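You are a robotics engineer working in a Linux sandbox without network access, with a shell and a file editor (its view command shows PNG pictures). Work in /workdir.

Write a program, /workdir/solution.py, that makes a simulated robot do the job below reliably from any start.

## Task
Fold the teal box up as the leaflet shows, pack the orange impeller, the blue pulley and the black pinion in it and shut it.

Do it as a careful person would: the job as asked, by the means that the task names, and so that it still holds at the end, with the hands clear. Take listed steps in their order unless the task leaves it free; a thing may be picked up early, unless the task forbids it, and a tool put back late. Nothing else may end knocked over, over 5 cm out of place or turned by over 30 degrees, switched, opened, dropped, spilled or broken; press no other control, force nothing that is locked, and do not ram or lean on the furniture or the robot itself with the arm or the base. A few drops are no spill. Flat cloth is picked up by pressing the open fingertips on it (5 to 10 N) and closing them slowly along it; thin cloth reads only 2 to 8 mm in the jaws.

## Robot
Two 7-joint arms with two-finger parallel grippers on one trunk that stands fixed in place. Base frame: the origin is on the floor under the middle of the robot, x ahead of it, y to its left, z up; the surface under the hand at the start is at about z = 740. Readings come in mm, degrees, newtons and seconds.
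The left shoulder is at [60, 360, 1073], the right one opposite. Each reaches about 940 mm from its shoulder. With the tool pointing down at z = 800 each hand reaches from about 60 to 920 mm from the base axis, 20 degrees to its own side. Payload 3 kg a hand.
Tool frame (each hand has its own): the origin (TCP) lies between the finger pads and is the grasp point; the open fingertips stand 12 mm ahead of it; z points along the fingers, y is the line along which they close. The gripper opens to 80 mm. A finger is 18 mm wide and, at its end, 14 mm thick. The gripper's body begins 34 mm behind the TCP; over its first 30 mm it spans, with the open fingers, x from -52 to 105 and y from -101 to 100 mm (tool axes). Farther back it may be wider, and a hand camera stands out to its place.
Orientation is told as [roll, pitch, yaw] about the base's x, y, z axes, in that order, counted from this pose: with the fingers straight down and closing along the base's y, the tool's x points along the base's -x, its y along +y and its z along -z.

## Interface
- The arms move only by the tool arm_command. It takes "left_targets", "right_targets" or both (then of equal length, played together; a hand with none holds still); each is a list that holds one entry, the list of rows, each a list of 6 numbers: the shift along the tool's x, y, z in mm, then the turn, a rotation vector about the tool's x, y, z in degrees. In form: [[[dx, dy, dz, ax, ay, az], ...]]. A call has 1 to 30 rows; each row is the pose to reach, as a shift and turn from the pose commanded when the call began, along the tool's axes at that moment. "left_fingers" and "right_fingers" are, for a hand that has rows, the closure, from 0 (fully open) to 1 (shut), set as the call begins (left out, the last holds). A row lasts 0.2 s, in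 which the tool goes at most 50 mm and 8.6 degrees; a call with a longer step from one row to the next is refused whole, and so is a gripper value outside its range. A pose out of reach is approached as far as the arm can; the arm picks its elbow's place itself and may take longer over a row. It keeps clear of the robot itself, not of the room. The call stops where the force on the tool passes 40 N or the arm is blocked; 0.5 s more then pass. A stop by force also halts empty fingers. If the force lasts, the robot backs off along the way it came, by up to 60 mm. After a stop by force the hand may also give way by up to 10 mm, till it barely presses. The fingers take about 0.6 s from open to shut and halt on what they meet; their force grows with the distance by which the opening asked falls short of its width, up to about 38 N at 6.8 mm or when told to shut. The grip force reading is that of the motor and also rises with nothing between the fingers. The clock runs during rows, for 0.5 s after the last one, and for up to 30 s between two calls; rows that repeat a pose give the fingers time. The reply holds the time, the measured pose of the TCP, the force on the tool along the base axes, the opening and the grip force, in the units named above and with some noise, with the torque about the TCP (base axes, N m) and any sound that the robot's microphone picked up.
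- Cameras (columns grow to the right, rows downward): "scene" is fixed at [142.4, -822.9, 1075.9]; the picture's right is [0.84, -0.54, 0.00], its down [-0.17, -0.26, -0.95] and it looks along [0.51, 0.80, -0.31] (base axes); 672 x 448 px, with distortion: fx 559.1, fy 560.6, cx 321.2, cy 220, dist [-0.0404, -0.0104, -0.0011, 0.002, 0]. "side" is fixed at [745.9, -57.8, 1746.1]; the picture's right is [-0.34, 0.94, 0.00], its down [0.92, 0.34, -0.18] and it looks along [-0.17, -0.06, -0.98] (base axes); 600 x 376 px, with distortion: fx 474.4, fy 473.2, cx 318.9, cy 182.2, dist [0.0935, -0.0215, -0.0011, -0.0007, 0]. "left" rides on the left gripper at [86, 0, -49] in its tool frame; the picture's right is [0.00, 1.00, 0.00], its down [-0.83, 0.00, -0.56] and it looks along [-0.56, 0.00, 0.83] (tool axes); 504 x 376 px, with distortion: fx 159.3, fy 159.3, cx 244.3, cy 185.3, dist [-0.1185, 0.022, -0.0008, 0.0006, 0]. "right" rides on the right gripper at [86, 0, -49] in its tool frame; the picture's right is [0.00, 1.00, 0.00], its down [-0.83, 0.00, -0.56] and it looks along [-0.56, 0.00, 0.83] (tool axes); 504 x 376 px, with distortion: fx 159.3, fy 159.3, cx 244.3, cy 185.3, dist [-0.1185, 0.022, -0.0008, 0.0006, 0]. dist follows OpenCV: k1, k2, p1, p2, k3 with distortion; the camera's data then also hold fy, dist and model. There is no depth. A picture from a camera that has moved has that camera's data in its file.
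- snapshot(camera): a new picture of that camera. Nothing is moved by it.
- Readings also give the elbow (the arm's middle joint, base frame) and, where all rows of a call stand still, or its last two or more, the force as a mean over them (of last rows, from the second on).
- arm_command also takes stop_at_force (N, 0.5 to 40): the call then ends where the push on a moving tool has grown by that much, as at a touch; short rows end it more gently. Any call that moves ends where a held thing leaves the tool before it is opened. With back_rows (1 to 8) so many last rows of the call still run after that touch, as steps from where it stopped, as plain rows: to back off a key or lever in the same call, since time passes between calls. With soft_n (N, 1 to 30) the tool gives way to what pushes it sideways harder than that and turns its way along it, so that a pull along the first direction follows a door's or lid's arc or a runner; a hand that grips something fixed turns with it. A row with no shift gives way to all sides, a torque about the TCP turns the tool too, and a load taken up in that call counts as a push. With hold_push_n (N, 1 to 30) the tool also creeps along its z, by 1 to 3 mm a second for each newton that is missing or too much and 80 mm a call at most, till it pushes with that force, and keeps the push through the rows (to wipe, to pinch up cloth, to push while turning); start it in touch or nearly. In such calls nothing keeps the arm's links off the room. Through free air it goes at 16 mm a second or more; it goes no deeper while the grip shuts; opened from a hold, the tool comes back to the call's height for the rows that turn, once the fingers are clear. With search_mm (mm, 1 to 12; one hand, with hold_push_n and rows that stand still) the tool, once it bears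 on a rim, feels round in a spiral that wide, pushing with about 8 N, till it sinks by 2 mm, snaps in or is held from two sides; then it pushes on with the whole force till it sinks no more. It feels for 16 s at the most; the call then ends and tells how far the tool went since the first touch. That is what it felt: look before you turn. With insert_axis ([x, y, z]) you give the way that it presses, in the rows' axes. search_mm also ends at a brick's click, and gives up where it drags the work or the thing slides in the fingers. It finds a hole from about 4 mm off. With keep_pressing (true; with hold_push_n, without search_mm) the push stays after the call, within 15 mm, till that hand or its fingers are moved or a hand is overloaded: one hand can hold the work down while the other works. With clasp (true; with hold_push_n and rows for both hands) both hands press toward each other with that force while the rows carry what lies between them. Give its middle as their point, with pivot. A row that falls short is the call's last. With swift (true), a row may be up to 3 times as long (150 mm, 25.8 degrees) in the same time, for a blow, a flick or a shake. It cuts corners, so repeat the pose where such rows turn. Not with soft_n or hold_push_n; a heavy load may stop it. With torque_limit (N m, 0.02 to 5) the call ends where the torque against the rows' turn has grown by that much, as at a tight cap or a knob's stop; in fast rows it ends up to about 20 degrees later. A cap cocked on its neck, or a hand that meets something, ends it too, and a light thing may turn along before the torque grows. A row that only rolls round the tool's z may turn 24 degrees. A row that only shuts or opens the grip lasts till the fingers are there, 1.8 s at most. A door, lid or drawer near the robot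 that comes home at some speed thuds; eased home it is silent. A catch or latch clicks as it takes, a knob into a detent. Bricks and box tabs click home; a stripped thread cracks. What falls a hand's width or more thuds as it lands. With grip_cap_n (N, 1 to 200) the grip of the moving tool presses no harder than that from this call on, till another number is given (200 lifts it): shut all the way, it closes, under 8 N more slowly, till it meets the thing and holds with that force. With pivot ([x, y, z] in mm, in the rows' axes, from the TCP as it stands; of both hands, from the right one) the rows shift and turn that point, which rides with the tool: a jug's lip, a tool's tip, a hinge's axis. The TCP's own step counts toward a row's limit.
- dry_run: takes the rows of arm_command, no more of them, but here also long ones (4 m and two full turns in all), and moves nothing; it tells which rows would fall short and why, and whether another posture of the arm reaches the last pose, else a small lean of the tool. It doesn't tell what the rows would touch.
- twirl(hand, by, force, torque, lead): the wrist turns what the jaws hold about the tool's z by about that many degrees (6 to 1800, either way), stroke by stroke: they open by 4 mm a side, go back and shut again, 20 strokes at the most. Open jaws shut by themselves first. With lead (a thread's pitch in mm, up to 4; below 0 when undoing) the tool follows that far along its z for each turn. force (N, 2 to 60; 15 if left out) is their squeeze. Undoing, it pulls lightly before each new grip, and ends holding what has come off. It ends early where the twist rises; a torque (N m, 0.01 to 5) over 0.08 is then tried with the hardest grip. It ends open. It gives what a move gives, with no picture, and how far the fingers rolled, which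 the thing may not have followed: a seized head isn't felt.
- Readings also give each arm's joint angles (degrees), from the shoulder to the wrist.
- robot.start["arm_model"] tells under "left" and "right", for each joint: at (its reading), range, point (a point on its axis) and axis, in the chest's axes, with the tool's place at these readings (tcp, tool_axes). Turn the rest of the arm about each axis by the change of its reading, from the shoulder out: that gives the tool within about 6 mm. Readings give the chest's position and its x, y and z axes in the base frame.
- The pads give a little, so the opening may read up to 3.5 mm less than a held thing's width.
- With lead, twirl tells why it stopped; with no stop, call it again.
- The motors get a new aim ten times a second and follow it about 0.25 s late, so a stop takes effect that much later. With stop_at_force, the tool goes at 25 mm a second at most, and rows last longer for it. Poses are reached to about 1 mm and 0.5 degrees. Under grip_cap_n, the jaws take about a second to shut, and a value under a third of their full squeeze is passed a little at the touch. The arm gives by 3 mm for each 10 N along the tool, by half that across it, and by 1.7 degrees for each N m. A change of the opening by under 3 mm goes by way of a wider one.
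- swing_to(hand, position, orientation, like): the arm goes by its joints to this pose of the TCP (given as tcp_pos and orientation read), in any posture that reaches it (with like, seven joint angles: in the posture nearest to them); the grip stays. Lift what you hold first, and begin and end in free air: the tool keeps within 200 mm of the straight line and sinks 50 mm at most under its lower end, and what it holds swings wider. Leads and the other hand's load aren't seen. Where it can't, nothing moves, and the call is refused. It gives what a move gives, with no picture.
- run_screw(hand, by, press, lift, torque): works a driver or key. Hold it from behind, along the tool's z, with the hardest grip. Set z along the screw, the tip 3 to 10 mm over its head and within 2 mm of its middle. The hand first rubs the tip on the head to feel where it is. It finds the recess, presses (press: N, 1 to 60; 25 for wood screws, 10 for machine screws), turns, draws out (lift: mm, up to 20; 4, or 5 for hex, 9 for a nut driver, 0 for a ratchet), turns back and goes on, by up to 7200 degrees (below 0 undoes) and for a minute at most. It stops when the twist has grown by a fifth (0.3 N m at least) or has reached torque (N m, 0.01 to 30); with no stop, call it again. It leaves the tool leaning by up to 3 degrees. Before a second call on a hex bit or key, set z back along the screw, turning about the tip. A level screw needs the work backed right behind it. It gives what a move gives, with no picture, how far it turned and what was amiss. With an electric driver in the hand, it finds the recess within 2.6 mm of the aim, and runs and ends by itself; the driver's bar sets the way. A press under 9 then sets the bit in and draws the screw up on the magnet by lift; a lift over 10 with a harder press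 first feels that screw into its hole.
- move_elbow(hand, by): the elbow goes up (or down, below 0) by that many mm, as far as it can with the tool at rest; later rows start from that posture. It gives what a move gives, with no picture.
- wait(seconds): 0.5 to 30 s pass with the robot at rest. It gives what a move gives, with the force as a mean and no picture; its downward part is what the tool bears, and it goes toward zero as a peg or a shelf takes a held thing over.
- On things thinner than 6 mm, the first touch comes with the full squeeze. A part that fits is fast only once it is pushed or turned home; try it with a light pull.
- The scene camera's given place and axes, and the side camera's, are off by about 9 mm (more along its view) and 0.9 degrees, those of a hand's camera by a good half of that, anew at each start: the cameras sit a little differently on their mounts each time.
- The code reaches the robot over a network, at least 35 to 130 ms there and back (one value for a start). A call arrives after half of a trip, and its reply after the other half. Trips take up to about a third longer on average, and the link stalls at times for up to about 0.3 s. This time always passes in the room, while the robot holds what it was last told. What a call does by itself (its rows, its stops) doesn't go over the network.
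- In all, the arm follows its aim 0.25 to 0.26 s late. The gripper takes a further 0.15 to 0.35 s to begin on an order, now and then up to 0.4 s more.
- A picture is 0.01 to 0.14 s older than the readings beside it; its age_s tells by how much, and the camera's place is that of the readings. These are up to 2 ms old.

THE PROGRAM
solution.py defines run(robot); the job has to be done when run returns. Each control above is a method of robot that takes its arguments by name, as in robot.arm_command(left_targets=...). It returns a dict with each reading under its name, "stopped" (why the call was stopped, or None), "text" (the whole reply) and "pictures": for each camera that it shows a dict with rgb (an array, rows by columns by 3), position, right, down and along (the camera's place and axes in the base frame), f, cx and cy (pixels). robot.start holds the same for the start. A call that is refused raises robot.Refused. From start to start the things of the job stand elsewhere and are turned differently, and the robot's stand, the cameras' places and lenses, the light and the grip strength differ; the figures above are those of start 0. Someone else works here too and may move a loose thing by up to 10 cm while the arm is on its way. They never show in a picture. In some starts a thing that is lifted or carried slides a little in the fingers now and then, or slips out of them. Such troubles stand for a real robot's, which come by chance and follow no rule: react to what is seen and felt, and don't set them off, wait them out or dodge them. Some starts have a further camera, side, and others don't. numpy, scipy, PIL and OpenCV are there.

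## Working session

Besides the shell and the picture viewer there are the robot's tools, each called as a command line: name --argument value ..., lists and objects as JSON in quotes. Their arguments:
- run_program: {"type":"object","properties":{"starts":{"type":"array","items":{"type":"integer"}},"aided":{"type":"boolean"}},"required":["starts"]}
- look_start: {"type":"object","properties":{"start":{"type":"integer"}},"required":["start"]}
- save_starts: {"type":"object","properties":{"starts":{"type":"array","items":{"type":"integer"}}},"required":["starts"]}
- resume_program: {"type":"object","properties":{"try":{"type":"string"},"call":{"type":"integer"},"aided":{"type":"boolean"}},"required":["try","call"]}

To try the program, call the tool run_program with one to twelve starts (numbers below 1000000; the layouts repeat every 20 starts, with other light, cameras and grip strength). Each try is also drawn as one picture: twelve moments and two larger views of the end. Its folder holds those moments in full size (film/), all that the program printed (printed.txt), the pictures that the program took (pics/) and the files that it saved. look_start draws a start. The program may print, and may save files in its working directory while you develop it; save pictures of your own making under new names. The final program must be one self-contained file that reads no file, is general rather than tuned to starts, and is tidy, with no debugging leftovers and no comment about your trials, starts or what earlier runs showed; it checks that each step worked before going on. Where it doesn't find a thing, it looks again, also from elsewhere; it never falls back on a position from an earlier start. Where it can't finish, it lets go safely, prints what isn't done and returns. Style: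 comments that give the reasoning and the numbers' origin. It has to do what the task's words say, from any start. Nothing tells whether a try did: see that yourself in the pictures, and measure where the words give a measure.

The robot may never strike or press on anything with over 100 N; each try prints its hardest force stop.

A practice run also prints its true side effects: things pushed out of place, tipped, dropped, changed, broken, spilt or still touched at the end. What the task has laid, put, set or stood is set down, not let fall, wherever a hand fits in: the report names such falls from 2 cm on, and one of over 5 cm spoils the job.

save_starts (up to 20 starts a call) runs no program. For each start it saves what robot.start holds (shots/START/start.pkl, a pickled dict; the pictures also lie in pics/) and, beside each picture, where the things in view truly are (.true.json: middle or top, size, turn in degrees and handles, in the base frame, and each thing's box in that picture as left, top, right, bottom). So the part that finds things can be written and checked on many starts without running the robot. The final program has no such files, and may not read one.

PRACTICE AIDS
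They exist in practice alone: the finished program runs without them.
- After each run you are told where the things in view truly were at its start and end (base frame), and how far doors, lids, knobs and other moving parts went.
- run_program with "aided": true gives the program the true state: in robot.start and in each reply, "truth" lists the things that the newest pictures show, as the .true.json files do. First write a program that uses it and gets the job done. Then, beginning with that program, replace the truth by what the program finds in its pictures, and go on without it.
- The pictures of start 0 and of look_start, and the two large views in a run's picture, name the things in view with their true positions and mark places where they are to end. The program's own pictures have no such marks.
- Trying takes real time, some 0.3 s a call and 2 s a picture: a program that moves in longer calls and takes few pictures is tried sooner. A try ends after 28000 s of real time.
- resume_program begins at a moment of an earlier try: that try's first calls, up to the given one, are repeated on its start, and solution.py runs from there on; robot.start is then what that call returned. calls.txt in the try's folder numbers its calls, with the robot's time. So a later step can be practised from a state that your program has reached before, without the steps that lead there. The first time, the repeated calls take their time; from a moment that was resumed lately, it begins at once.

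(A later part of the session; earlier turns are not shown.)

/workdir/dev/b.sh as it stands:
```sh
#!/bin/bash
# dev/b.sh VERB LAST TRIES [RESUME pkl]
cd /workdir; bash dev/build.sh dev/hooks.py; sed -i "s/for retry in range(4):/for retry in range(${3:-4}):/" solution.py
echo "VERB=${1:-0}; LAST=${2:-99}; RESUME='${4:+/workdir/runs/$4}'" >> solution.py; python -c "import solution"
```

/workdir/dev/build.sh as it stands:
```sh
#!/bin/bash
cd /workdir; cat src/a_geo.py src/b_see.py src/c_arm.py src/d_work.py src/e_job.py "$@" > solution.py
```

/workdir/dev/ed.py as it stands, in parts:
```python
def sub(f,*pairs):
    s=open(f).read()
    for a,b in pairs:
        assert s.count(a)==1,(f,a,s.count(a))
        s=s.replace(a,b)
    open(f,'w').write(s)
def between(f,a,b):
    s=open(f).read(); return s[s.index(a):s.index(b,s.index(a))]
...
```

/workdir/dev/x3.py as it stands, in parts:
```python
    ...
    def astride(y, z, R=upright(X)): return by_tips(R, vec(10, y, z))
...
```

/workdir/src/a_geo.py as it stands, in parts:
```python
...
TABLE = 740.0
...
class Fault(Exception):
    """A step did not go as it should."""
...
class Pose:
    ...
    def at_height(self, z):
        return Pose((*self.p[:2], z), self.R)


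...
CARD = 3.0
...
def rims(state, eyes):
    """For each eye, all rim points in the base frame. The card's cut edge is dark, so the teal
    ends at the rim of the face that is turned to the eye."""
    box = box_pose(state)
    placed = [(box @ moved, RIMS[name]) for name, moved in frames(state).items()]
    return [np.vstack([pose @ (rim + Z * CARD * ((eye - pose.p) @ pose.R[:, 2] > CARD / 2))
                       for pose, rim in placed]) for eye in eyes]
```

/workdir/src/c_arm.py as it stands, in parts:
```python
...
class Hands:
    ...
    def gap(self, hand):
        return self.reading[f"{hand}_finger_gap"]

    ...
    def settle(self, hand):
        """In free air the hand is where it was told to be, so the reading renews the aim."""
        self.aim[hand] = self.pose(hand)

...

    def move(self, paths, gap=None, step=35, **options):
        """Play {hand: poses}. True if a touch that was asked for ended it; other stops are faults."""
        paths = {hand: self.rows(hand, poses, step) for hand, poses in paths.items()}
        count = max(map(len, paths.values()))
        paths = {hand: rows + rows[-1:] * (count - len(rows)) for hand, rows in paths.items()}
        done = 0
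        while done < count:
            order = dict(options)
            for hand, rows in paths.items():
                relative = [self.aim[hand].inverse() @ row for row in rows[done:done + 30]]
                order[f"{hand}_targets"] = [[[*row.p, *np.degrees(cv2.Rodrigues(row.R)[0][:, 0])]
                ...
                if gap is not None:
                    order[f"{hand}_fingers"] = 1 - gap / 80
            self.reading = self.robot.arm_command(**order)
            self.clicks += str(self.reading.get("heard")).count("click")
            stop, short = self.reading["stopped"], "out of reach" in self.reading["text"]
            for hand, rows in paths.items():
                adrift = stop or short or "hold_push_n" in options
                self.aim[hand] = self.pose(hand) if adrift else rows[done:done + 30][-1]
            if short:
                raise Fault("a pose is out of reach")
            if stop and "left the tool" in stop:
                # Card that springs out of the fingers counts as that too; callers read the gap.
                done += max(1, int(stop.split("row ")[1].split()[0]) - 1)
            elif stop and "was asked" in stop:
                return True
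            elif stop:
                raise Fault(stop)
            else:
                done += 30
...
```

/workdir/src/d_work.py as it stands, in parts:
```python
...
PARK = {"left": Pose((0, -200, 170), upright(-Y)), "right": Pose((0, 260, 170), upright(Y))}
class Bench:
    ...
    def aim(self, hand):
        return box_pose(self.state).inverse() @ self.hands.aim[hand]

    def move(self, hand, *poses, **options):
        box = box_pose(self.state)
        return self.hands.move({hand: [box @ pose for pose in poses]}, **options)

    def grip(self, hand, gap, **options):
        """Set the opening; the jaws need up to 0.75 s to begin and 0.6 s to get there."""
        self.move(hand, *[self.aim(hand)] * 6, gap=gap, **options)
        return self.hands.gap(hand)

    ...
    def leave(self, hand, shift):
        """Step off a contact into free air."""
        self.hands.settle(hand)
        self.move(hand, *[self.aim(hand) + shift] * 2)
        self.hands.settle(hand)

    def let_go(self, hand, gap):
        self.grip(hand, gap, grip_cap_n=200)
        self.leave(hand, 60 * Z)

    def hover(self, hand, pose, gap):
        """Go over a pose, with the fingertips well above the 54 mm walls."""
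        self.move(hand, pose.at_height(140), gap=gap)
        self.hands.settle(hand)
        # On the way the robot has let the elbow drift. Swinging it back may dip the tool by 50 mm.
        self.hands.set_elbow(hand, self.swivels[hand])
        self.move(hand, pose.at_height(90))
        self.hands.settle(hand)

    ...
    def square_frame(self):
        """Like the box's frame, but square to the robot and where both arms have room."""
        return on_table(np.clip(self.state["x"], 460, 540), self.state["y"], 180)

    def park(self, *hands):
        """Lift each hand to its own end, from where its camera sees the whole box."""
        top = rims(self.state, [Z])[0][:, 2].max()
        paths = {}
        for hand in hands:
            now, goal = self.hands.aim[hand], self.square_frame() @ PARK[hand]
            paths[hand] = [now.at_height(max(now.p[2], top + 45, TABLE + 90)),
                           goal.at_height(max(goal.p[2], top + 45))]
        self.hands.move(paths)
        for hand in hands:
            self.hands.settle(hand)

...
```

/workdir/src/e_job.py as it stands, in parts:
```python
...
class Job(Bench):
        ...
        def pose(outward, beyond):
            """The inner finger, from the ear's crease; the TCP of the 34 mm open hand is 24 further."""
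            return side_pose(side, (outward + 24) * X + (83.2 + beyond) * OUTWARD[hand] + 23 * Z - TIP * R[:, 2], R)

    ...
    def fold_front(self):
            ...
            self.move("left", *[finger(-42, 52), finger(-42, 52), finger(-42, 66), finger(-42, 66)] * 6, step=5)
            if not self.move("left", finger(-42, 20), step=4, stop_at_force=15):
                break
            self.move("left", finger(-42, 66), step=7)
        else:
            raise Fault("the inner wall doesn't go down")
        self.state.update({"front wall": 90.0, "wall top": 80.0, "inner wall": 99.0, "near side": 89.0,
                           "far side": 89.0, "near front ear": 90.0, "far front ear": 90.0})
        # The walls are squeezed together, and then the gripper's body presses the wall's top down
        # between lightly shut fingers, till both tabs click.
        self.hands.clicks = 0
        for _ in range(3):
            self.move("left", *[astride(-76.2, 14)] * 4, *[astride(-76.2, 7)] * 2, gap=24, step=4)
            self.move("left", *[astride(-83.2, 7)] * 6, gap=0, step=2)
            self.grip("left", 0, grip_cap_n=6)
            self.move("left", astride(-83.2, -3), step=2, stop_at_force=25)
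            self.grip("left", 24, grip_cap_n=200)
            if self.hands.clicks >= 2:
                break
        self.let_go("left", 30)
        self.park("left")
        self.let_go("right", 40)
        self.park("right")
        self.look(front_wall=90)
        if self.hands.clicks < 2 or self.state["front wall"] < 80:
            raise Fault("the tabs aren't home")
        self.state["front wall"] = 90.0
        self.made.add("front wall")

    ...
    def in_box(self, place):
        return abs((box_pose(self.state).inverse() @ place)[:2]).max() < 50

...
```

```bash
cd /workdir; grep -n "::\|!!\|^#" runs/063_start101/log.txt | cut -c1-220; grep -n "::" -B4 -A2 runs/063_start101/verbose.txt | head -20 | sed 's/  */ /g' | cut -c1-220; cat dev/ed.py; cat src/b_see.py
```

```text
1:#0 find the blank and the parts call 0 t=0
2:#1 fold a side call 9 t=13
7:#2 fold the other side call 55 t=93
10:#3 fold the near back ear call 107 t=178
11:  :: 114 right hand out of reach, approached as far as the arm can: row 7 (row 7: joint 4 at its end (1 is at the shoulder); short by 8.0 mm and 1.0 degrees)
12:!! [114] Trying to fold the near back ear: a pose is out of reach
13:  :: 118 right hand out of reach, approached as far as the arm can: row 1 (row 1: joint 4 at its end (1 is at the shoulder); short by 24.0 mm and 0.0 degrees)
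15:  :: 128 right hand out of reach, approached as far as the arm can: row 7 (row 7: joint 4 at its end (1 is at the shoulder); short by 8.0 mm and 1.0 degrees)
16:!! [128] Trying to fold the near back ear: a pose is out of reach
17:  :: 132 right hand out of reach, approached as far as the arm can: row 1 (row 1: joint 4 at its end (1 is at the shoulder); short by 24.0 mm and 0.0 degrees)
19:  :: 142 right hand out of reach, approached as far as the arm can: row 7 (row 7: joint 4 at its end (1 is at the shoulder); short by 7.0 mm and 1.0 degrees)
20:!! [142] Trying to fold the near back ear: a pose is out of reach
21:  :: 146 right hand out of reach, approached as far as the arm can: row 1 (row 1: joint 4 at its end (1 is at the shoulder); short by 24.0 mm and 0.0 degrees)
96- look 110 432,-51,181 mv0 err -1,-0,-0 n 320 | 
97- room 22 15 0
98- 112 l 6 [ 88. -55.2 139.9] F [ 0 0 -1] g 49.7 
99- 113 l 2 [ 87.1 -55.4 89.9] F [1 0 1] g 49.7 
100: :: 114 right hand out of reach, approached as far as the arm can: row 7 (row 7: joint 4 at its end (1 is at the shoulder); short by 8.0 mm and 1.0 degrees)
101- 114 r 7 [142.1 127.3 139.6] F [0 0 0] g 34.4 
102-!! [114] Trying to fold the near back ear: a pose is out of reach
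103- 115 l 6 G [ 87.5 -55.4 90.1] F [0 0 1] g 69.5 
104- 116 l 3 [ 88.5 -73.2 146.7] F [0 0 0] g 69.5 
105- 117 r 6 G [141.9 127. 139.9] F [0 0 0] g 54.1 
106: :: 118 right hand out of reach, approached as far as the arm can: row 1 (row 1: joint 4 at its end (1 is at the shoulder); short by 24.0 mm and 0.0 degrees)
107- 118 r 3 [141.8 127.7 146.3] F [0 0 0] g 54.1 
108- 119 l 8 [ -29.1 -201.5 170.3] F [0 0 0] g 69.5 
--
111- look 124 432,-51,181 mv0 err -1,-0,-0 n 288 | 
112- room 22 15 0
113- 126 l 6 [ 88.6 -54.1 140.1] F [ 0 -1 0] g 49.2 
114- 127 l 2 [ 86.1 -56.2 89.8] F [0 0 1] g 49.2 
115: :: 128 right hand out of reach, approached as far as the arm can: row 7 (row 7: joint 4 at its end (1 is at the shoulder); short by 8.0 mm and 1.0 degrees)
116- 128 r 7 [142.4 125.7 140.4] F [0 0 0] g 34.3 
def sub(f,*pairs):
    s=open(f).read()
    for a,b in pairs:
        assert s.count(a)==1,(f,a,s.count(a))
        s=s.replace(a,b)
    open(f,'w').write(s)
def between(f,a,b):
    s=open(f).read(); return s[s.index(a):s.index(b,s.index(a))]
A,B,C,D,E=('src/'+n+'.py' for n in ('a_geo','b_see','c_arm','d_work','e_job'))

# ---------------------------------------------------------------- seeing

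# A hand camera sits about 5 mm and 0.5 degrees off its given place. The six errors of each are
# part of the state (shifts, then turns, in the camera's axes), with these spreads.
MOUNTS = {f"{hand} {i}": 6.0 if i < 3 else 0.8 for hand in HANDS for i in range(6)}
PLACE = {"x": 20.0, "y": 20.0, "yaw": 6.0}


def chroma(rgb):
    """Red and blue against green. Unlike brightness, these ratios hold in shade."""
    r, g, b = cv2.split(rgb)
    return (r - g) / (r + g + 6), (b - g) / (b + g + 6)


def colour_gains(picture):
    """The gains that undo a camera's cast: they give the table's wood its usual red and blue."""
    rgb = cv2.blur(picture["rgb"][:200].astype(np.float32), (5, 5))
    red, blue = chroma(rgb)
    wood = rgb[(blue < -0.05) & (red > -0.03) & (red < 0.22)]
    if len(wood) < 1000:
        return vec(1, 1, 1)
    return vec(1.18, 1, 0.75) / np.median(wood / wood[:, 1:2], axis=0)


class View:
    """One hand camera picture, sorted by colour."""

    def __init__(self, hand, picture, gains):
        self.hand = hand
        self.given = Pose(picture["position"],
                          vec(picture["right"], picture["down"], picture["along"]).T)
        self.focal = vec(picture["f"], picture["fy"])
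        self.centre = vec(picture["cx"], picture["cy"])
        self.distortion = picture["dist"]
        rgb = cv2.GaussianBlur((picture["rgb"] * gains).astype(np.float32), (0, 0), 0.7)
        rgb[265:] = 0  # the gripper's own body
        self.contrast = rgb[..., 1] - rgb[..., 0]
        # (red, blue) is about (-0.31, 0) on the card, (0.08, -0.14) on the table, (0.32, -0.35) on
        # the impeller, (-0.2, 0.22) on the pulley and (0, 0) on the pinion and the robot; the
        # limits lie between these.
        red, blue = chroma(rgb)
        self.teal = (red < -0.15) & (blue < 0.11)
        self.wood = (blue < -0.085) & (red > 0.02) & (red < 0.16)
        # The floor has the table's hue and the leaflet the pinion's; brightness tells them apart.
        bright = rgb[..., 1] / (np.percentile(rgb[..., 1] * self.wood, 95) + 1)
        self.table = self.wood & (bright > 0.65)
        grey = (abs(red) < 0.08) & (abs(blue - 0.015) < 0.085)
        self.colour = {"impeller": red >= 0.16, "pulley": blue >= 0.1,
                       "pinion": grey & (bright > 0) & (bright < 0.8)}

    def camera(self, state):
        error = vec(*(state[f"{self.hand} {i}"] for i in range(6)))
        return self.given @ Pose(error[:3], turn(error[3:], 1))

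    def project(self, state, points):
        """Pixels of base frame points. What lies behind the camera lands far outside."""
        local = self.camera(state).inverse() @ points
        depth = np.maximum(local[..., 2], np.hypot(local[..., 0], local[..., 1]) / 3 + 1e-6)
        x, y = local[..., 0] / depth, local[..., 1] / depth
        k1, k2, p1, p2, k3 = self.distortion
        r2 = x * x + y * y
        radial = 1 + r2 * (k1 + r2 * (k2 + r2 * k3))
        return np.stack([x * radial + 2 * p1 * x * y + p2 * (r2 + 2 * x * x),
                         y * radial + 2 * p2 * x * y + p1 * (r2 + 2 * y * y)],
                        axis=-1) * self.focal + self.centre

    def outline(self, state):
        return self.project(state, rims(state, [self.given.p])[0])

    def silhouette(self, pixels, zoom=1):
        mask = np.zeros(np.multiply(self.teal.shape, zoom), np.uint8)
        for rim in np.split(np.round(((pixels + 0.5) * zoom - 0.5) * 16).astype(np.int32), RIM_ENDS):
            cv2.fillPoly(mask, [rim], 1, shift=4)
        return mask

    def edges(self, state, reach):
        """Pair the model's outline with card-to-table edges up to `reach` pixels from it.

        Gives the rim points' numbers, their outward normals in the picture, and how far along
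        its normal each edge lies. An edge against anything but wood may be the robot's.
        """
        points, normals = self.outline(state), []
        for rim in np.split(points, RIM_ENDS):
            ahead = np.roll(rim, -1, axis=0) - np.roll(rim, 1, axis=0)
            sense = np.sign(cv2.contourArea(rim.astype(np.float32), True))
            normals.append(sense * ahead[:, ::-1] * (1, -1))
        normals = np.vstack(normals)
        normals /= np.linalg.norm(normals, axis=1, keepdims=True) + 1e-9
        beyond = (points + normals * vec(1.5, 4)[:, None, None]) * 2 + 0.5
        bare = ~sample(self.silhouette(points, 2), beyond).any(axis=0)
        steps = np.arange(-reach - 3, reach + 3.1, 0.5)
        lines = points[:, None] + normals[:, None] * steps[:, None]
        profile = sample(self.contrast, lines, cv2.INTER_LINEAR)
        slope = profile[:, 4:-8] - profile[:, 8:-4]
        valid = sample(self.teal, lines)[:, :-12] * sample(self.wood, lines)[:, 12:]
        best = (slope * valid).argmax(axis=1)
        found = np.flatnonzero(bare & valid.any(axis=1))
        # The edge is the middle of the slope round its steepest place; the blur of the dark cut
        # edge takes 0.3 pixels off the card.
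        weight = np.maximum(slope, 0) ** 2 * (abs(np.arange(slope.shape[1]) - best[:, None]) <= 4)
        offset = weight @ steps[6:-6] / (weight.sum(axis=1) + 1e-9) + 0.3
        return found, normals[found], ((points * normals).sum(axis=1) + offset)[found]

    def mismatch(self, state):
        """Pixels that show table where the model has card, or card where it has none."""
        model = self.silhouette(self.outline(state)) > 0
        return np.count_nonzero(model & self.wood) + np.count_nonzero(self.teal & ~model)


def sample(image, pixels, method=cv2.INTER_NEAREST):
    return cv2.remap(np.asarray(image, np.float32), pixels.astype(np.float32), None, method)


def misfit(views, state, guess):
    """The mismatch, and a price for each crease that strays from its guess. Card on card shows no
    edge, so a hidden panel would swing anywhere for a few stray pixels; one that sticks out where
    it shouldn't costs 200 and more."""
    return (sum(view.mismatch(state) for view in views)
            + sum(min(80, 0.1 * (state[name] - guess[name]) ** 2) for name in PANELS))


def search(views, guess, free):
    """Coarse fit: step each free value (name: spread) for as long as that lessens the misfit.
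    Once the box's place is near, the creases are also tried over their whole range."""
    state, best = guess, misfit(views, guess, guess)
    for share, angles in ((1, ()), (0.5, ()), (0.2, range(-20, 121, 10))):
        improved = True
        while improved:
            improved = False
            for name, spread in free.items():
                steps = state[name] + share * spread, state[name] - share * spread
                for value in (*steps, *(angles if name in PANELS else ())):
                    cost = misfit(views, {**state, name: value}, guess)
                    if cost < best - 20:
                        state, best, improved = {**state, name: value}, cost, True
    return state


def fit(views, state, free):
    """Fine fit of the free values (name: spread) to the edges. Also gives how many edges agree."""
    spread = vec(*free.values())
    first = values = vec(*(state[name] for name in free))

    def errors(trial_values, pairs, scale):
        trial = {**state, **dict(zip(free, trial_values))}
        off = np.concatenate([(view.project(trial, points[found]) * normals).sum(axis=1) - target
                              for view, points, (found, normals, target)
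                              in zip(views, rims(trial, [view.given.p for view in views]), pairs)])
        # Cauchy's loss: an edge that is far off has been paired wrongly, and counts little.
        return np.r_[np.sign(off) * scale * np.sqrt(np.log1p((off / scale) ** 2)),
                     2 * (trial_values - first) / spread]

    for reach in (12, 6, 3, 3):
        pairs = [view.edges(state, reach) for view in views]
        result = least_squares(errors, values, x_scale=spread, max_nfev=10, args=(pairs, reach / 4))
        values = result.x
        state = {**state, **dict(zip(free, values))}
    return state, np.count_nonzero(abs(result.fun[:-len(free)]) < 0.75)


# The table is mapped in cells of 4 mm; rows run along the base's x, columns along its y.
CELL = 4.0
GRID = np.stack(np.meshgrid(np.arange(200, 1050, CELL), np.arange(-900, 600, CELL), [TABLE],
                            indexing="ij"), axis=-1)[:, :, 0]


def cells(points):
    """Column and row of base frame points in the map."""
    return np.round((points - GRID[0, 0])[..., 1::-1] / CELL).astype(np.int32)


def cell_of(point):
    return tuple(cells(point)[::-1])


def count(views, state, mask, height=0.0):
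    """For each cell, in how many views mask(view) holds that high over the table."""
    return sum(sample(mask(view), view.project(state, GRID + height * Z)) for view in views)


def overlap(area, shape):
    """For each cell, the share of a shape, centred there, that lies in the area."""
    return cv2.filter2D(np.float32(area), -1, np.float32(shape) / np.sum(shape),
                        borderType=cv2.BORDER_CONSTANT)


def ring(inner, outer):
    radius = np.hypot(*np.mgrid[-15:16, -15:16]) * CELL
    return (radius >= inner) & (radius <= outer)


def distance_to(point):
    return np.linalg.norm((GRID - point)[..., :2], axis=-1)


def best_cell(score):
    return np.unravel_index(score.argmax(), score.shape)


def find_blank(views, state):
    """The flat blank's rough place: its outline is tried everywhere on the map, at every turn."""
    votes = np.clip(count(views, state, lambda view: view.teal * 1.0 - view.wood), -1, 1)
    best = (-np.inf,)
    for yaw in range(0, 360, 4):
        shape = np.zeros((191, 191), np.uint8)
        for panel in PANELS.values():
            corners = panel.outline @ turn(Z, yaw)[:2, :2].T / CELL + 95
            cv2.fillPoly(shape, [np.round(corners[:, ::-1]).astype(np.int32)], 1)
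        score = overlap(votes, shape)
        best = max(best, (score.max(), *GRID[best_cell(score)][:2], yaw))
    return {**state, "x": best[1], "y": best[2], "yaw": best[3]} if best[0] > 0.55 else None


def find_part(views, state, name, near, within):
    """Where a part stands, or None: a disc of its colour at half its height, with ground round it.

    Other things have these colours too, but are larger, or farther from where the part belongs.
    """
    ground = count(views, state, lambda view: view.wood | view.teal, 11) > 0
    coloured = {part: (count(views, state, lambda view: view.colour[part], 11) > 0) & ~ground
                for part in PARTS}
    others = np.any([coloured[part] for part in PARTS if part not in (name, "pinion")], axis=0)
    # The robot is as grey as the pinion, and may hide another part in one of the views.
    coloured["pinion"] &= ~others
    score = overlap(coloured[name], ring(0, 17)) * overlap(ground | others, ring(36, 46))
    score *= distance_to(near) < within
    cell = best_cell(score - distance_to(near) / 1000)
    if score[cell] < 0.6:
        return None
    place = GRID[cell]
    for _ in range(3):
        place = GRID[coloured[name] & (distance_to(place) < 34)].mean(axis=0)
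    return place


def cover(pose, zone):
    """The cells under a zone, a list of rectangles (X from, X to, Y from, Y to) in a frame."""
    mask = np.zeros(GRID.shape[:2], np.uint8)
    for x0, x1, y0, y1 in zone:
        cv2.fillPoly(mask, [cells(pose @ vec((x0, y0, 0), (x1, y0, 0), (x1, y1, 0), (x0, y1, 0)))], 1)
    return mask > 0


def distance_from(area):
    return CELL * cv2.distanceTransform(np.uint8(~area), cv2.DIST_L2, 5)


def map_table(views, state, parts):
    """The cells that are free for the job, and those where something else stands on the table."""
    wood = np.uint8(count(views, state, lambda view: view.table) > 0)
    _, islands, sizes, _ = cv2.connectedComponentsWithStats(
        cv2.morphologyEx(wood, cv2.MORPH_OPEN, np.ones((5, 5))))
    wood = np.uint8(np.isin(islands, np.flatnonzero(sizes[:, cv2.CC_STAT_AREA] > 500)[1:]))
    top = cv2.fillConvexPoly(0 * wood, cv2.convexHull(cv2.findNonZero(wood)), 1)
    free = wood | cover(box_pose(state), BLANK)
    for place in parts:
        free |= distance_to(place) < 38
    taken = cv2.morphologyEx(top & (1 - free), cv2.MORPH_OPEN, np.ones((5, 5)))
    return top > taken, taken > 0
```

```bash
cd /workdir; python - <<'E'
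exec(open('dev/ed.py').read())
sub(C,('''    def move(self, paths, gap=None, step=35, **options):
        """Play {hand: poses}. True if a touch that was asked for ended it; other stops are faults."""
''','''    def move(self, paths, gap=None, step=35, roughly=False, **options):
        """Play {hand: poses}. True if a touch that was asked for ended it; other stops are faults.

        A move to get clear may go `roughly`: near its own shoulder a hand can't rise far.
        """
'''),('''            if short:
                raise Fault("a pose is out of reach")
''','''            if short and roughly:
                break
            if short:
                raise Fault("a pose is out of reach")
'''))
sub(D,('''        self.move(hand, *[self.aim(hand) + shift] * 2)
''','''        self.move(hand, *[self.aim(hand) + shift] * 2, roughly=True)
'''),('''        self.move(hand, pose.at_height(140), gap=gap)
''','''        self.move(hand, pose.at_height(140), gap=gap, roughly=True)
'''),(between(D,'''        top = rims(self.state''','''        for hand in hands:
            self.hands.settle(hand)

    def stance'''),'''        clear = max(rims(self.state, [Z])[0][:, 2].max() + 45, TABLE + 90)
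        for hand in hands:
            if self.hands.aim[hand].p[2] < clear:
                self.hands.move({hand: [self.hands.aim[hand].at_height(clear)]}, roughly=True)
        goals = {hand: self.square_frame() @ PARK[hand] for hand in hands}
        self.hands.move({hand: [goal.at_height(max(goal.p[2], clear))] for hand, goal in goals.items()})
'''))
sub(E,(between(E,'''        # The walls are squeezed together, and then''','''        self.let_go("left", 30)
        self.park("left")'''),'''        self.hands.clicks = 0
        for _ in range(5):
            self.move("left", *[astride(-76.2, 13)] * 6, gap=24, step=4)
            self.move("left", *[astride(-83.2, 13)] * 9, gap=0, step=2)
            if self.hands.gap("left") < 4 * CARD:
                # The gripper's body presses the wall's top down between lightly shut fingers.
                self.grip("left", 0, grip_cap_n=6)
                self.move("left", astride(-83.2, -3), step=2, stop_at_force=25)
            if self.hands.clicks >= 2:
                break
            # For the last 17 degrees the tabs rub on the floor, and may stall the squeeze. That tilts
            # the wall's top up; let back off the floor, they pass over it the next time.
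            self.move("left", *[astride(-80, 16)] * 8, gap=42, step=4, grip_cap_n=200)
'''),('''[:2]).max() < 50''','''[:2]).max() < 64'''))
E
bash dev/b.sh 0 99 3
```

```text
(no output)
```

run_program --starts '[103,105,107,108,111,112,116,117,118,119,121,126]' --aided true

```text
start 103: the program ran to its end; ended at 915 s after 566 calls; force stops 0; side effects: none; picture: runs/066_start103/film.png
truly, at the start (base frame, mm): teal box middle [523.0, -204.0, 742.0], turned -179.0 degrees; orange impeller middle [431.0, 131.0, 752.0], turned -169.0 degrees; teal box inside top [523.0, -206.0, 743.0], turned -179.0 degrees; blue pulley middle [500.0, 218.0, 753.0], turned 123.0 degrees; black pinion middle [605.0, 73.0, 753.0], turned -93.0 degrees; teal box left back ear middle [632.0, -314.0, 742.0], turned to -0.0 degrees (shut 90.0, open 0.0); teal box left side middle [630.0, -202.0, 742.0], turned to -0.0 degrees (shut 90.0, open 0.0); teal box back wall middle [525.0, -316.0, 742.0], turned to -0.1 degrees (shut 90.0, open 0.0); teal box left lid wing middle [623.0, -425.0, 741.0], turned to 0.0 degrees (shut 90.0, open 0.0); teal box lid middle [526.0, -423.0, 741.0], turned to 0.1 degrees (shut 90.0, open 0.0); teal box left front ear middle [628.0, -90.0, 742.0], turned to 0.0 degrees (shut 90.0, open 0.0); teal box right back ear middle [418.0, -318.0, 742.0], turned to -0.0 degrees (shut 90.0, open 0.0); teal box front wall middle [521.0, -92.0, 742.0], turned to 0.0 degrees (shut 90.0, open 0.0); teal box right side middle [416.0, -206.0, 742.0], turned to -0.0 degrees (shut 90.0, open 0.0); box leaflet middle [849.0, -86.0, 873.0], turned -105.0 degrees; teal box inner wall middle [520.0, -34.0, 742.0], turned to 0.0 degrees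 (shut 90.0, open 0.0)
truly, at the end (base frame, mm): teal box middle [488.0, -49.0, 741.0], turned -179.0 degrees; orange impeller middle [525.0, -62.0, 755.0], turned 174.0 degrees; teal box inside top [488.0, -51.0, 743.0], turned -179.0 degrees; blue pulley middle [487.0, -7.0, 756.0], turned 47.0 degrees; black pinion middle [454.0, -64.0, 756.0], turned -77.0 degrees; teal box lid middle [488.0, -53.0, 789.0], turned to 91.8 degrees (shut 90.0, open 0.0); teal box wall top middle [486.0, 35.0, 793.0], turned to 81.3 degrees (shut 90.0, open 0.0); teal box inner wall middle [486.0, 31.0, 768.0], turned to 97.8 degrees (shut 90.0, open 0.0); teal box lid flap middle [486.0, 28.0, 765.0], turned to 88.5 degrees (shut 90.0, open 0.0); teal box front wall middle [486.0, 38.0, 767.0], turned to 89.5 degrees (shut 90.0, open 0.0); teal box right lid wing middle [411.0, -52.0, 769.0], turned to 91.2 degrees (shut 90.0, open 0.0); teal box right front ear middle [434.0, 33.0, 767.0], turned to 89.6 degrees (shut 90.0, open 0.0); teal box left lid wing middle [565.0, -49.0, 769.0], turned to 87.9 degrees (shut 90.0, open 0.0); teal box left front ear middle [538.0, 36.0, 767.0], turned to 89.6 degrees (shut 90.0, open 0.0); teal box right side middle [406.0, -51.0, 767.0], turned to 89.5 degrees (shut 90.0, open 0.0); teal box left side middle [569.0, -47.0, 767.0], turned to 89.5 degrees (shut 90.0, open 0.0)
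truly, parts that move: teal box left back ear turns from 90 (shut) to 0 (open) degrees: -0 at the start, -25.6 to 172 on the way, 91.3 at the end; teal box left side turns from 90 (shut) to 0 (open) degrees: -0 at the start, -0 to 146.2 on the way, 89.5 at the end; teal box back wall turns from 90 (shut) to 0 (open) degrees: -0.1 at the start, -0.3 to 90.5 on the way, 90.5 at the end; teal box left lid wing turns from 90 (shut) to 0 (open) degrees: 0 at the start, 0 to 90.5 on the way, 87.9 at the end; teal box lid turns from 90 (shut) to 0 (open) degrees: 0.1 at the start, -1.2 to 91.8 on the way, 91.8 at the end; teal box left front ear turns from 90 (shut) to 0 (open) degrees: 0 at the start, -25.6 to 152.2 on the way, 89.6 at the end; teal box right back ear turns from 90 (shut) to 0 (open) degrees: -0 at the start, -35.5 to 172 on the way, 91.4 at the end; teal box front wall turns from 90 (shut) to 0 (open) degrees: 0 at the start, 0 to 90.6 on the way, 89.5 at the end
Trying to fold a side: the impeller isn't in the hand
Trying to pack the pulley: the pulley isn't in the hand
ALL STEPS DONE

start 105: the program ran to its end; ended at 810 s after 520 calls; force stops 0; side effects: none; picture: runs/066_start105/film.png
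truly, at the start (base frame, mm): teal box middle [517.0, -173.0, 741.0], turned 178.0 degrees; orange impeller middle [746.0, 87.0, 752.0], turned -34.0 degrees; teal box inside top [517.0, -175.0, 743.0], turned 178.0 degrees; blue pulley middle [518.0, 101.0, 753.0], turned -56.0 degrees; black pinion middle [649.0, 81.0, 753.0], turned 36.0 degrees; teal box back wall middle [512.0, -285.0, 741.0], turned to -0.0 degrees (shut 90.0, open 0.0); teal box left back ear middle [619.0, -289.0, 741.0], turned to 0.0 degrees (shut 90.0, open 0.0); teal box lid middle [508.0, -392.0, 741.0], turned to 0.0 degrees (shut 90.0, open 0.0); teal box left lid wing middle [605.0, -399.0, 741.0], turned to 0.0 degrees (shut 90.0, open 0.0); teal box inner wall middle [524.0, -4.0, 741.0], turned to -0.0 degrees (shut 90.0, open 0.0); teal box left side middle [624.0, -177.0, 741.0], turned to -0.0 degrees (shut 90.0, open 0.0); teal box right back ear middle [405.0, -280.0, 741.0], turned to 0.0 degrees (shut 90.0, open 0.0); teal box wall top middle [523.0, -32.0, 741.0], turned to -0.0 degrees (shut 90.0, open 0.0); teal box right lid wing middle [411.0, -392.0, 741.0], turned to 0.0 degrees (shut 90.0, open 0.0); teal box right side middle [410.0, -169.0, 741.0], turned to -0.0 degrees (shut 90.0, open 0.0); teal box lid flap middle [504.0, -494.0, 741.0], turned to 0.0 degrees (shut 90.0, open 0.0)
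truly, at the end (base frame, mm): teal box middle [490.0, -48.0, 741.0], turned -179.0 degrees; orange impeller middle [527.0, -64.0, 755.0], turned -33.0 degrees; teal box inside top [490.0, -49.0, 743.0], turned -179.0 degrees; blue pulley middle [490.0, -6.0, 756.0], turned -145.0 degrees; black pinion middle [454.0, -63.0, 756.0], turned 52.0 degrees; teal box lid middle [490.0, -52.0, 789.0], turned to 91.7 degrees (shut 90.0, open 0.0); teal box wall top middle [489.0, 36.0, 793.0], turned to 81.1 degrees (shut 90.0, open 0.0); teal box inner wall middle [489.0, 32.0, 768.0], turned to 98.0 degrees (shut 90.0, open 0.0); teal box lid flap middle [489.0, 29.0, 765.0], turned to 88.6 degrees (shut 90.0, open 0.0); teal box front wall middle [489.0, 39.0, 767.0], turned to 89.5 degrees (shut 90.0, open 0.0); teal box left lid wing middle [567.0, -49.0, 769.0], turned to 87.9 degrees (shut 90.0, open 0.0); teal box right lid wing middle [413.0, -50.0, 769.0], turned to 92.1 degrees (shut 90.0, open 0.0); teal box left front ear middle [541.0, 36.0, 767.0], turned to 89.6 degrees (shut 90.0, open 0.0); teal box right front ear middle [436.0, 35.0, 767.0], turned to 89.6 degrees (shut 90.0, open 0.0); teal box left side middle [571.0, -47.0, 767.0], turned to 89.5 degrees (shut 90.0, open 0.0); teal box right side middle [408.0, -48.0, 767.0], turned to 89.5 degrees (shut 90.0, open 0.0)
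truly, parts that move: teal box back wall turns from 90 (shut) to 0 (open) degrees: -0 at the start, -0.3 to 90.5 on the way, 90.5 at the end; teal box left back ear turns from 90 (shut) to 0 (open) degrees: 0 at the start, -26.8 to 172 on the way, 91.5 at the end; teal box lid turns from 90 (shut) to 0 (open) degrees: 0 at the start, -1.4 to 91.7 on the way, 91.7 at the end; teal box left lid wing turns from 90 (shut) to 0 (open) degrees: 0 at the start, 0 to 91.7 on the way, 87.9 at the end; teal box inner wall turns from 90 (shut) to 0 (open) degrees: -0 at the start, -0 to 109.6 on the way, 98 at the end; teal box left side turns from 90 (shut) to 0 (open) degrees: -0 at the start, -0 to 146.6 on the way, 89.5 at the end; teal box right back ear turns from 90 (shut) to 0 (open) degrees: 0 at the start, -34.4 to 172 on the way, 91 at the end; teal box wall top turns from 90 (shut) to 0 (open) degrees: -0 at the start, -0 to 94.7 on the way, 81.1 at the end
ALL STEPS DONE

start 107: the program ran to its end; ended at 880 s after 538 calls; force stops 0; side effects: none; picture: runs/066_start107/film.png
truly, at the start (base frame, mm): teal box middle [562.0, -63.0, 742.0], turned 176.0 degrees; orange impeller middle [437.0, 135.0, 752.0], turned 78.0 degrees; teal box inside top [562.0, -64.0, 743.0], turned 176.0 degrees; blue pulley middle [511.0, 227.0, 753.0], turned 36.0 degrees; black pinion middle [713.0, 214.0, 753.0], turned 7.0 degrees; teal box right back ear middle [448.0, -168.0, 742.0], turned to -0.0 degrees (shut 90.0, open 0.0); teal box back wall middle [555.0, -175.0, 742.0], turned to -0.1 degrees (shut 90.0, open 0.0); teal box right side middle [455.0, -56.0, 742.0], turned to -0.0 degrees (shut 90.0, open 0.0); teal box right lid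 wing middle [452.0, -279.0, 741.0], turned to 0.0 degrees (shut 90.0, open 0.0); teal box lid middle [548.0, -282.0, 741.0], turned to 0.1 degrees (shut 90.0, open 0.0); teal box left back ear middle [662.0, -181.0, 742.0], turned to -0.0 degrees (shut 90.0, open 0.0); teal box left side middle [669.0, -70.0, 742.0], turned to -0.0 degrees (shut 90.0, open 0.0); teal box right front ear middle [463.0, 56.0, 742.0], turned to 0.0 degrees (shut 90.0, open 0.0); teal box front wall middle [569.0, 49.0, 742.0], turned to 0.0 degrees (shut 90.0, open 0.0); teal box wall top middle [571.0, 78.0, 742.0], turned to 0.0 degrees (shut 90.0, open 0.0); teal box left lid wing middle [645.0, -291.0, 741.0], turned to 0.0 degrees (shut 90.0, open 0.0)
truly, at the end (base frame, mm): teal box middle [503.0, -52.0, 741.0], turned 179.0 degrees; orange impeller middle [539.0, -67.0, 755.0], turned 77.0 degrees; teal box inside top [503.0, -53.0, 743.0], turned 179.0 degrees; blue pulley middle [504.0, -8.0, 756.0], turned -55.0 degrees; black pinion middle [465.0, -66.0, 756.0], turned 6.0 degrees; teal box lid middle [503.0, -56.0, 790.0], turned to 91.3 degrees (shut 90.0, open 0.0); teal box wall top middle [504.0, 32.0, 793.0], turned to 80.8 degrees (shut 90.0, open 0.0); teal box inner wall middle [504.0, 28.0, 768.0], turned to 98.2 degrees (shut 90.0, open 0.0); teal box lid flap middle [504.0, 25.0, 766.0], turned to 89.1 degrees (shut 90.0, open 0.0); teal box front wall middle [504.0, 35.0, 767.0], turned to 89.5 degrees (shut 90.0, open 0.0); teal box right lid wing middle [426.0, -53.0, 770.0], turned to 91.6 degrees (shut 90.0, open 0.0); teal box right front ear middle [451.0, 32.0, 767.0], turned to 89.6 degrees (shut 90.0, open 0.0); teal box left lid wing middle [580.0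, -54.0, 770.0], turned to 87.9 degrees (shut 90.0, open 0.0); teal box right side middle [421.0, -51.0, 767.0], turned to 89.5 degrees (shut 90.0, open 0.0); teal box left front ear middle [556.0, 31.0, 767.0], turned to 89.6 degrees (shut 90.0, open 0.0); teal box left side middle [584.0, -53.0, 767.0], turned to 89.5 degrees (shut 90.0, open 0.0)
truly, parts that move: teal box right back ear turns from 90 (shut) to 0 (open) degrees: -0 at the start, -36.5 to 172 on the way, 92.1 at the end; teal box back wall turns from 90 (shut) to 0 (open) degrees: -0.1 at the start, -0.5 to 90.6 on the way, 90.6 at the end; teal box right side turns from 90 (shut) to 0 (open) degrees: -0 at the start, -0 to 149.6 on the way, 89.5 at the end; teal box right lid wing turns from 90 (shut) to 0 (open) degrees: 0 at the start, 0 to 171.4 on the way, 91.6 at the end; teal box lid turns from 90 (shut) to 0 (open) degrees: 0.1 at the start, -1.2 to 91.3 on the way, 91.3 at the end; teal box left back ear turns from 90 (shut) to 0 (open) degrees: -0 at the start, -26.7 to 172 on the way, 93.1 at the end; teal box left side turns from 90 (shut) to 0 (open) degrees: -0 at the start, -0 to 146.6 on the way, 89.5 at the end; teal box right front ear turns from 90 (shut) to 0 (open) degrees: 0 at the start, -36.6 to 152 on the way, 89.6 at the end
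ALL STEPS DONE

start 108: the program ran to its end; ended at 103 s after 62 calls; force stops 0; side effects: none; picture: runs/066_start108/film.png
truly, at the start (base frame, mm): teal box middle [505.0, -224.0, 742.0], turned -169.0 degrees; orange impeller middle [418.0, 25.0, 752.0], turned -133.0 degrees; teal box inside top [505.0, -225.0, 743.0], turned -169.0 degrees; blue pulley middle [581.0, 70.0, 753.0], turned -46.0 degrees; black pinion middle [684.0, -7.0, 753.0], turned 130.0 degrees; teal box right side middle [400.0, -245.0, 742.0], turned to -0.0 degrees (shut 90.0, open 0.0); teal box front wall middle [483.0, -113.0, 742.0], turned to 0.0 degrees (shut 90.0, open 0.0); teal box right front ear middle [378.0, -134.0, 742.0], turned to 0.0 degrees (shut 90.0, open 0.0); teal box back wall middle [527.0, -334.0, 742.0], turned to -0.1 degrees (shut 90.0, open 0.0); teal box wall top middle [477.0, -85.0, 742.0], turned to 0.0 degrees (shut 90.0, open 0.0); teal box right back ear middle [422.0, -354.0, 742.0], turned to -0.0 degrees (shut 90.0, open 0.0); teal box left side middle [610.0, -202.0, 742.0], turned to -0.0 degrees (shut 90.0, open 0.0); teal box inner wall middle [471.0, -57.0, 742.0], turned to 0.0 degrees (shut 90.0, open 0.0); teal box left front ear middle [588.0, -92.0, 742.0], turned to 0.0 degrees (shut 90.0, open 0.0); teal box left back ear middle [632.0, -312.0, 742.0], turned to -0.0 degrees (shut 90.0, open 0.0); teal box lid middle [548.0, -438.0, 741.0], turned to 0.1 degrees (shut 90.0, open 0.0)
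truly, at the end (base frame, mm): teal box middle [505.0, -224.0, 742.0], turned -169.0 degrees; orange impeller middle [395.0, 113.0, 752.0], turned -132.0 degrees; teal box inside top [505.0, -225.0, 743.0], turned -169.0 degrees; blue pulley middle [642.0, 111.0, 753.0], turned -46.0 degrees; black pinion middle [727.0, -96.0, 753.0], turned 128.0 degrees; teal box right lid wing middle [454.0, -461.0, 741.0], turned to 0.0 degrees (shut 90.0, open 0.0); teal box lid middle [548.0, -438.0, 741.0], turned to 0.1 degrees (shut 90.0, open 0.0); teal box lid flap middle [569.0, -539.0, 741.0], turned to -0.0 degrees (shut 90.0, open 0.0); teal box left front ear middle [588.0, -92.0, 742.0], turned to 0.0 degrees (shut 90.0, open 0.0); teal box left side middle [610.0, -202.0, 742.0], turned to -0.0 degrees (shut 90.0, open 0.0); teal box left lid wing middle [644.0, -423.0, 741.0], turned to 0.0 degrees (shut 90.0, open 0.0); teal box back wall middle [527.0, -334.0, 742.0], turned to -0.1 degrees (shut 90.0, open 0.0); teal box right back ear middle [422.0, -354.0, 742.0], turned to -0.0 degrees (shut 90.0, open 0.0); box leaflet middle [857.0, -316.0, 873.0], turned -105.0 degrees; teal box left back ear middle [632.0, -312.0, 742.0], turned to -0.0 degrees (shut 90.0, open 0.0); teal box front wall middle [483.0, -113.0, 742.0], turned to 0.0 degrees (shut 90.0, open 0.0)
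truly, parts that move: teal box right side turns from 90 (shut) to 0 (open) degrees: -0 at the start, -0 to -0 on the way, -0 at the end; teal box front wall turns from 90 (shut) to 0 (open) degrees: 0 at the start, 0 to 0 on the way, 0 at the end; teal box right front ear turns from 90 (shut) to 0 (open) degrees: 0 at the start, 0 to 0 on the way, 0 at the end; teal box back wall turns from 90 (shut) to 0 (open) degrees: -0.1 at the start, -0.1 to -0.1 on the way, -0.1 at the end; teal box wall top turns from 90 (shut) to 0 (open) degrees: 0 at the start, 0 to 0 on the way, 0 at the end; teal box right back ear turns from 90 (shut) to 0 (open) degrees: -0 at the start, -0 to -0 on the way, -0 at the end; teal box left side turns from 90 (shut) to 0 (open) degrees: -0 at the start, -0 to -0 on the way, -0 at the end; teal box inner wall turns from 90 (shut) to 0 (open) degrees: 0 at the start, 0 to 0 on the way, 0 at the end
Trying to fold a side: a pose is out of reach
Trying to fold a side: a pose is out of reach
Trying to fold a side: a pose is out of reach
FAILED fold a side

start 111: the program ran to its end; ended at 892 s after 551 calls; force stops 0; side effects: none; picture: runs/066_start111/film.png
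truly, at the start (base frame, mm): teal box middle [594.0, -193.0, 742.0], turned -169.0 degrees; orange impeller middle [613.0, 176.0, 752.0], turned -46.0 degrees; teal box inside top [594.0, -195.0, 743.0], turned -169.0 degrees; blue pulley middle [684.0, 90.0, 753.0], turned 144.0 degrees; black pinion middle [520.0, 135.0, 753.0], turned 175.0 degrees; teal box inner wall middle [561.0, -27.0, 742.0], turned to 0.0 degrees (shut 90.0, open 0.0); teal box right side middle [489.0, -214.0, 742.0], turned to -0.0 degrees (shut 90.0, open 0.0); teal box wall top middle [567.0, -54.0, 742.0], turned to 0.0 degrees (shut 90.0, open 0.0); teal box right back ear middle [511.0, -323.0, 742.0], turned to -0.0 degrees (shut 90.0, open 0.0); teal box back wall middle [616.0, -303.0, 742.0], turned to -0.1 degrees (shut 90.0, open 0.0); teal box front wall middle [573.0, -83.0, 742.0], turned to 0.0 degrees (shut 90.0, open 0.0); teal box right front ear middle [467.0, -103.0, 742.0], turned to 0.0 degrees (shut 90.0, open 0.0); teal box left front ear middle [677.0, -62.0, 742.0], turned to 0.0 degrees (shut 90.0, open 0.0); teal box left side middle [699.0, -172.0, 742.0], turned to -0.0 degrees (shut 90.0, open 0.0); teal box left back ear middle [721.0, -282.0, 742.0], turned to -0.0 degrees (shut 90.0, open 0.0); teal box right lid wing middle [542.0, -430.0, 741.0], turned to 0.0 degrees (shut 90.0, open 0.0)
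truly, at the end (base frame, mm): teal box middle [522.0, -57.0, 741.0], turned 177.0 degrees; orange impeller middle [556.0, -74.0, 755.0], turned -47.0 degrees; teal box inside top [521.0, -59.0, 743.0], turned 177.0 degrees; blue pulley middle [523.0, -16.0, 756.0], turned 52.0 degrees; black pinion middle [484.0, -70.0, 756.0], turned -68.0 degrees; teal box lid middle [521.0, -62.0, 789.0], turned to 91.7 degrees (shut 90.0, open 0.0); teal box wall top middle [525.0, 26.0, 793.0], turned to 82.9 degrees (shut 90.0, open 0.0); teal box inner wall middle [525.0, 23.0, 768.0], turned to 96.2 degrees (shut 90.0, open 0.0); teal box lid flap middle [525.0, 19.0, 765.0], turned to 88.6 degrees (shut 90.0, open 0.0); teal box front wall middle [526.0, 30.0, 767.0], turned to 89.5 degrees (shut 90.0, open 0.0); teal box right lid wing middle [445.0, -56.0, 769.0], turned to 92.5 degrees (shut 90.0, open 0.0); teal box right front ear middle [473.0, 29.0, 767.0], turned to 89.6 degrees (shut 90.0, open 0.0); teal box left front ear middle [578.0, 24.0, 767.0], turned to 89.6 degrees (shut 90.0, open 0.0); teal box left lid wing middle [599.0, -63.0, 769.0], turned to 87.9 degrees (shut 90.0, open 0.0); teal box right side middle [440.0, -53.0, 767.0], turned to 89.5 degrees (shut 90.0, open 0.0); teal box left side middle [603.0, -61.0, 767.0], turned to 89.6 degrees (shut 90.0, open 0.0)
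truly, parts that move: teal box inner wall turns from 90 (shut) to 0 (open) degrees: 0 at the start, 0 to 109.3 on the way, 96.2 at the end; teal box right side turns from 90 (shut) to 0 (open) degrees: -0 at the start, -0 to 150.6 on the way, 89.5 at the end; teal box wall top turns from 90 (shut) to 0 (open) degrees: 0 at the start, 0 to 97.1 on the way, 82.9 at the end; teal box right back ear turns from 90 (shut) to 0 (open) degrees: -0 at the start, -40.2 to 172 on the way, 91.9 at the end; teal box back wall turns from 90 (shut) to 0 (open) degrees: -0.1 at the start, -1.3 to 90.6 on the way, 90.5 at the end; teal box front wall turns from 90 (shut) to 0 (open) degrees: 0 at the start, -0.1 to 90.6 on the way, 89.5 at the end; teal box right front ear turns from 90 (shut) to 0 (open) degrees: 0 at the start, -40.2 to 151 on the way, 89.6 at the end; teal box left front ear turns from 90 (shut) to 0 (open) degrees: 0 at the start, -27.5 to 150.8 on the way, 89.6 at the end
Trying to pack the pinion: the pinion isn't in the hand
ALL STEPS DONE

start 112: the program ran to its end; ended at 898 s after 575 calls; force stops 1, the hardest at 40 N; side effects: none; picture: runs/066_start112/film.png
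truly, at the start (base frame, mm): teal box middle [490.0, -113.0, 742.0], turned -153.0 degrees; orange impeller middle [437.0, 178.0, 752.0], turned 144.0 degrees; teal box inside top [491.0, -114.0, 743.0], turned -153.0 degrees; blue pulley middle [646.0, 99.0, 753.0], turned 5.0 degrees; black pinion middle [557.0, 146.0, 753.0], turned 136.0 degrees; teal box back wall middle [541.0, -213.0, 742.0], turned to -0.1 degrees (shut 90.0, open 0.0); teal box right back ear middle [445.0, -261.0, 742.0], turned to -0.0 degrees (shut 90.0, open 0.0); teal box left back ear middle [636.0, -165.0, 742.0], turned to -0.0 degrees (shut 90.0, open 0.0); teal box lid middle [589.0, -309.0, 741.0], turned to 0.1 degrees (shut 90.0, open 0.0); teal box right side middle [395.0, -161.0, 742.0], turned to -0.0 degrees (shut 90.0, open 0.0); teal box left side middle [586.0, -65.0, 742.0], turned to -0.0 degrees (shut 90.0, open 0.0); teal box right lid wing middle [503.0, -355.0, 741.0], turned to 0.0 degrees (shut 90.0, open 0.0); teal box left lid wing middle [677.0, -269.0, 741.0], turned to 0.0 degrees (shut 90.0, open 0.0); teal box front wall middle [440.0, -13.0, 742.0], turned to 0.0 degrees (shut 90.0, open 0.0); teal box left front ear middle [536.0, 36.0, 742.0], turned to 0.0 degrees (shut 90.0, open 0.0); light hood middle [690.0, 635.0, 762.0], turned -90.0 degrees
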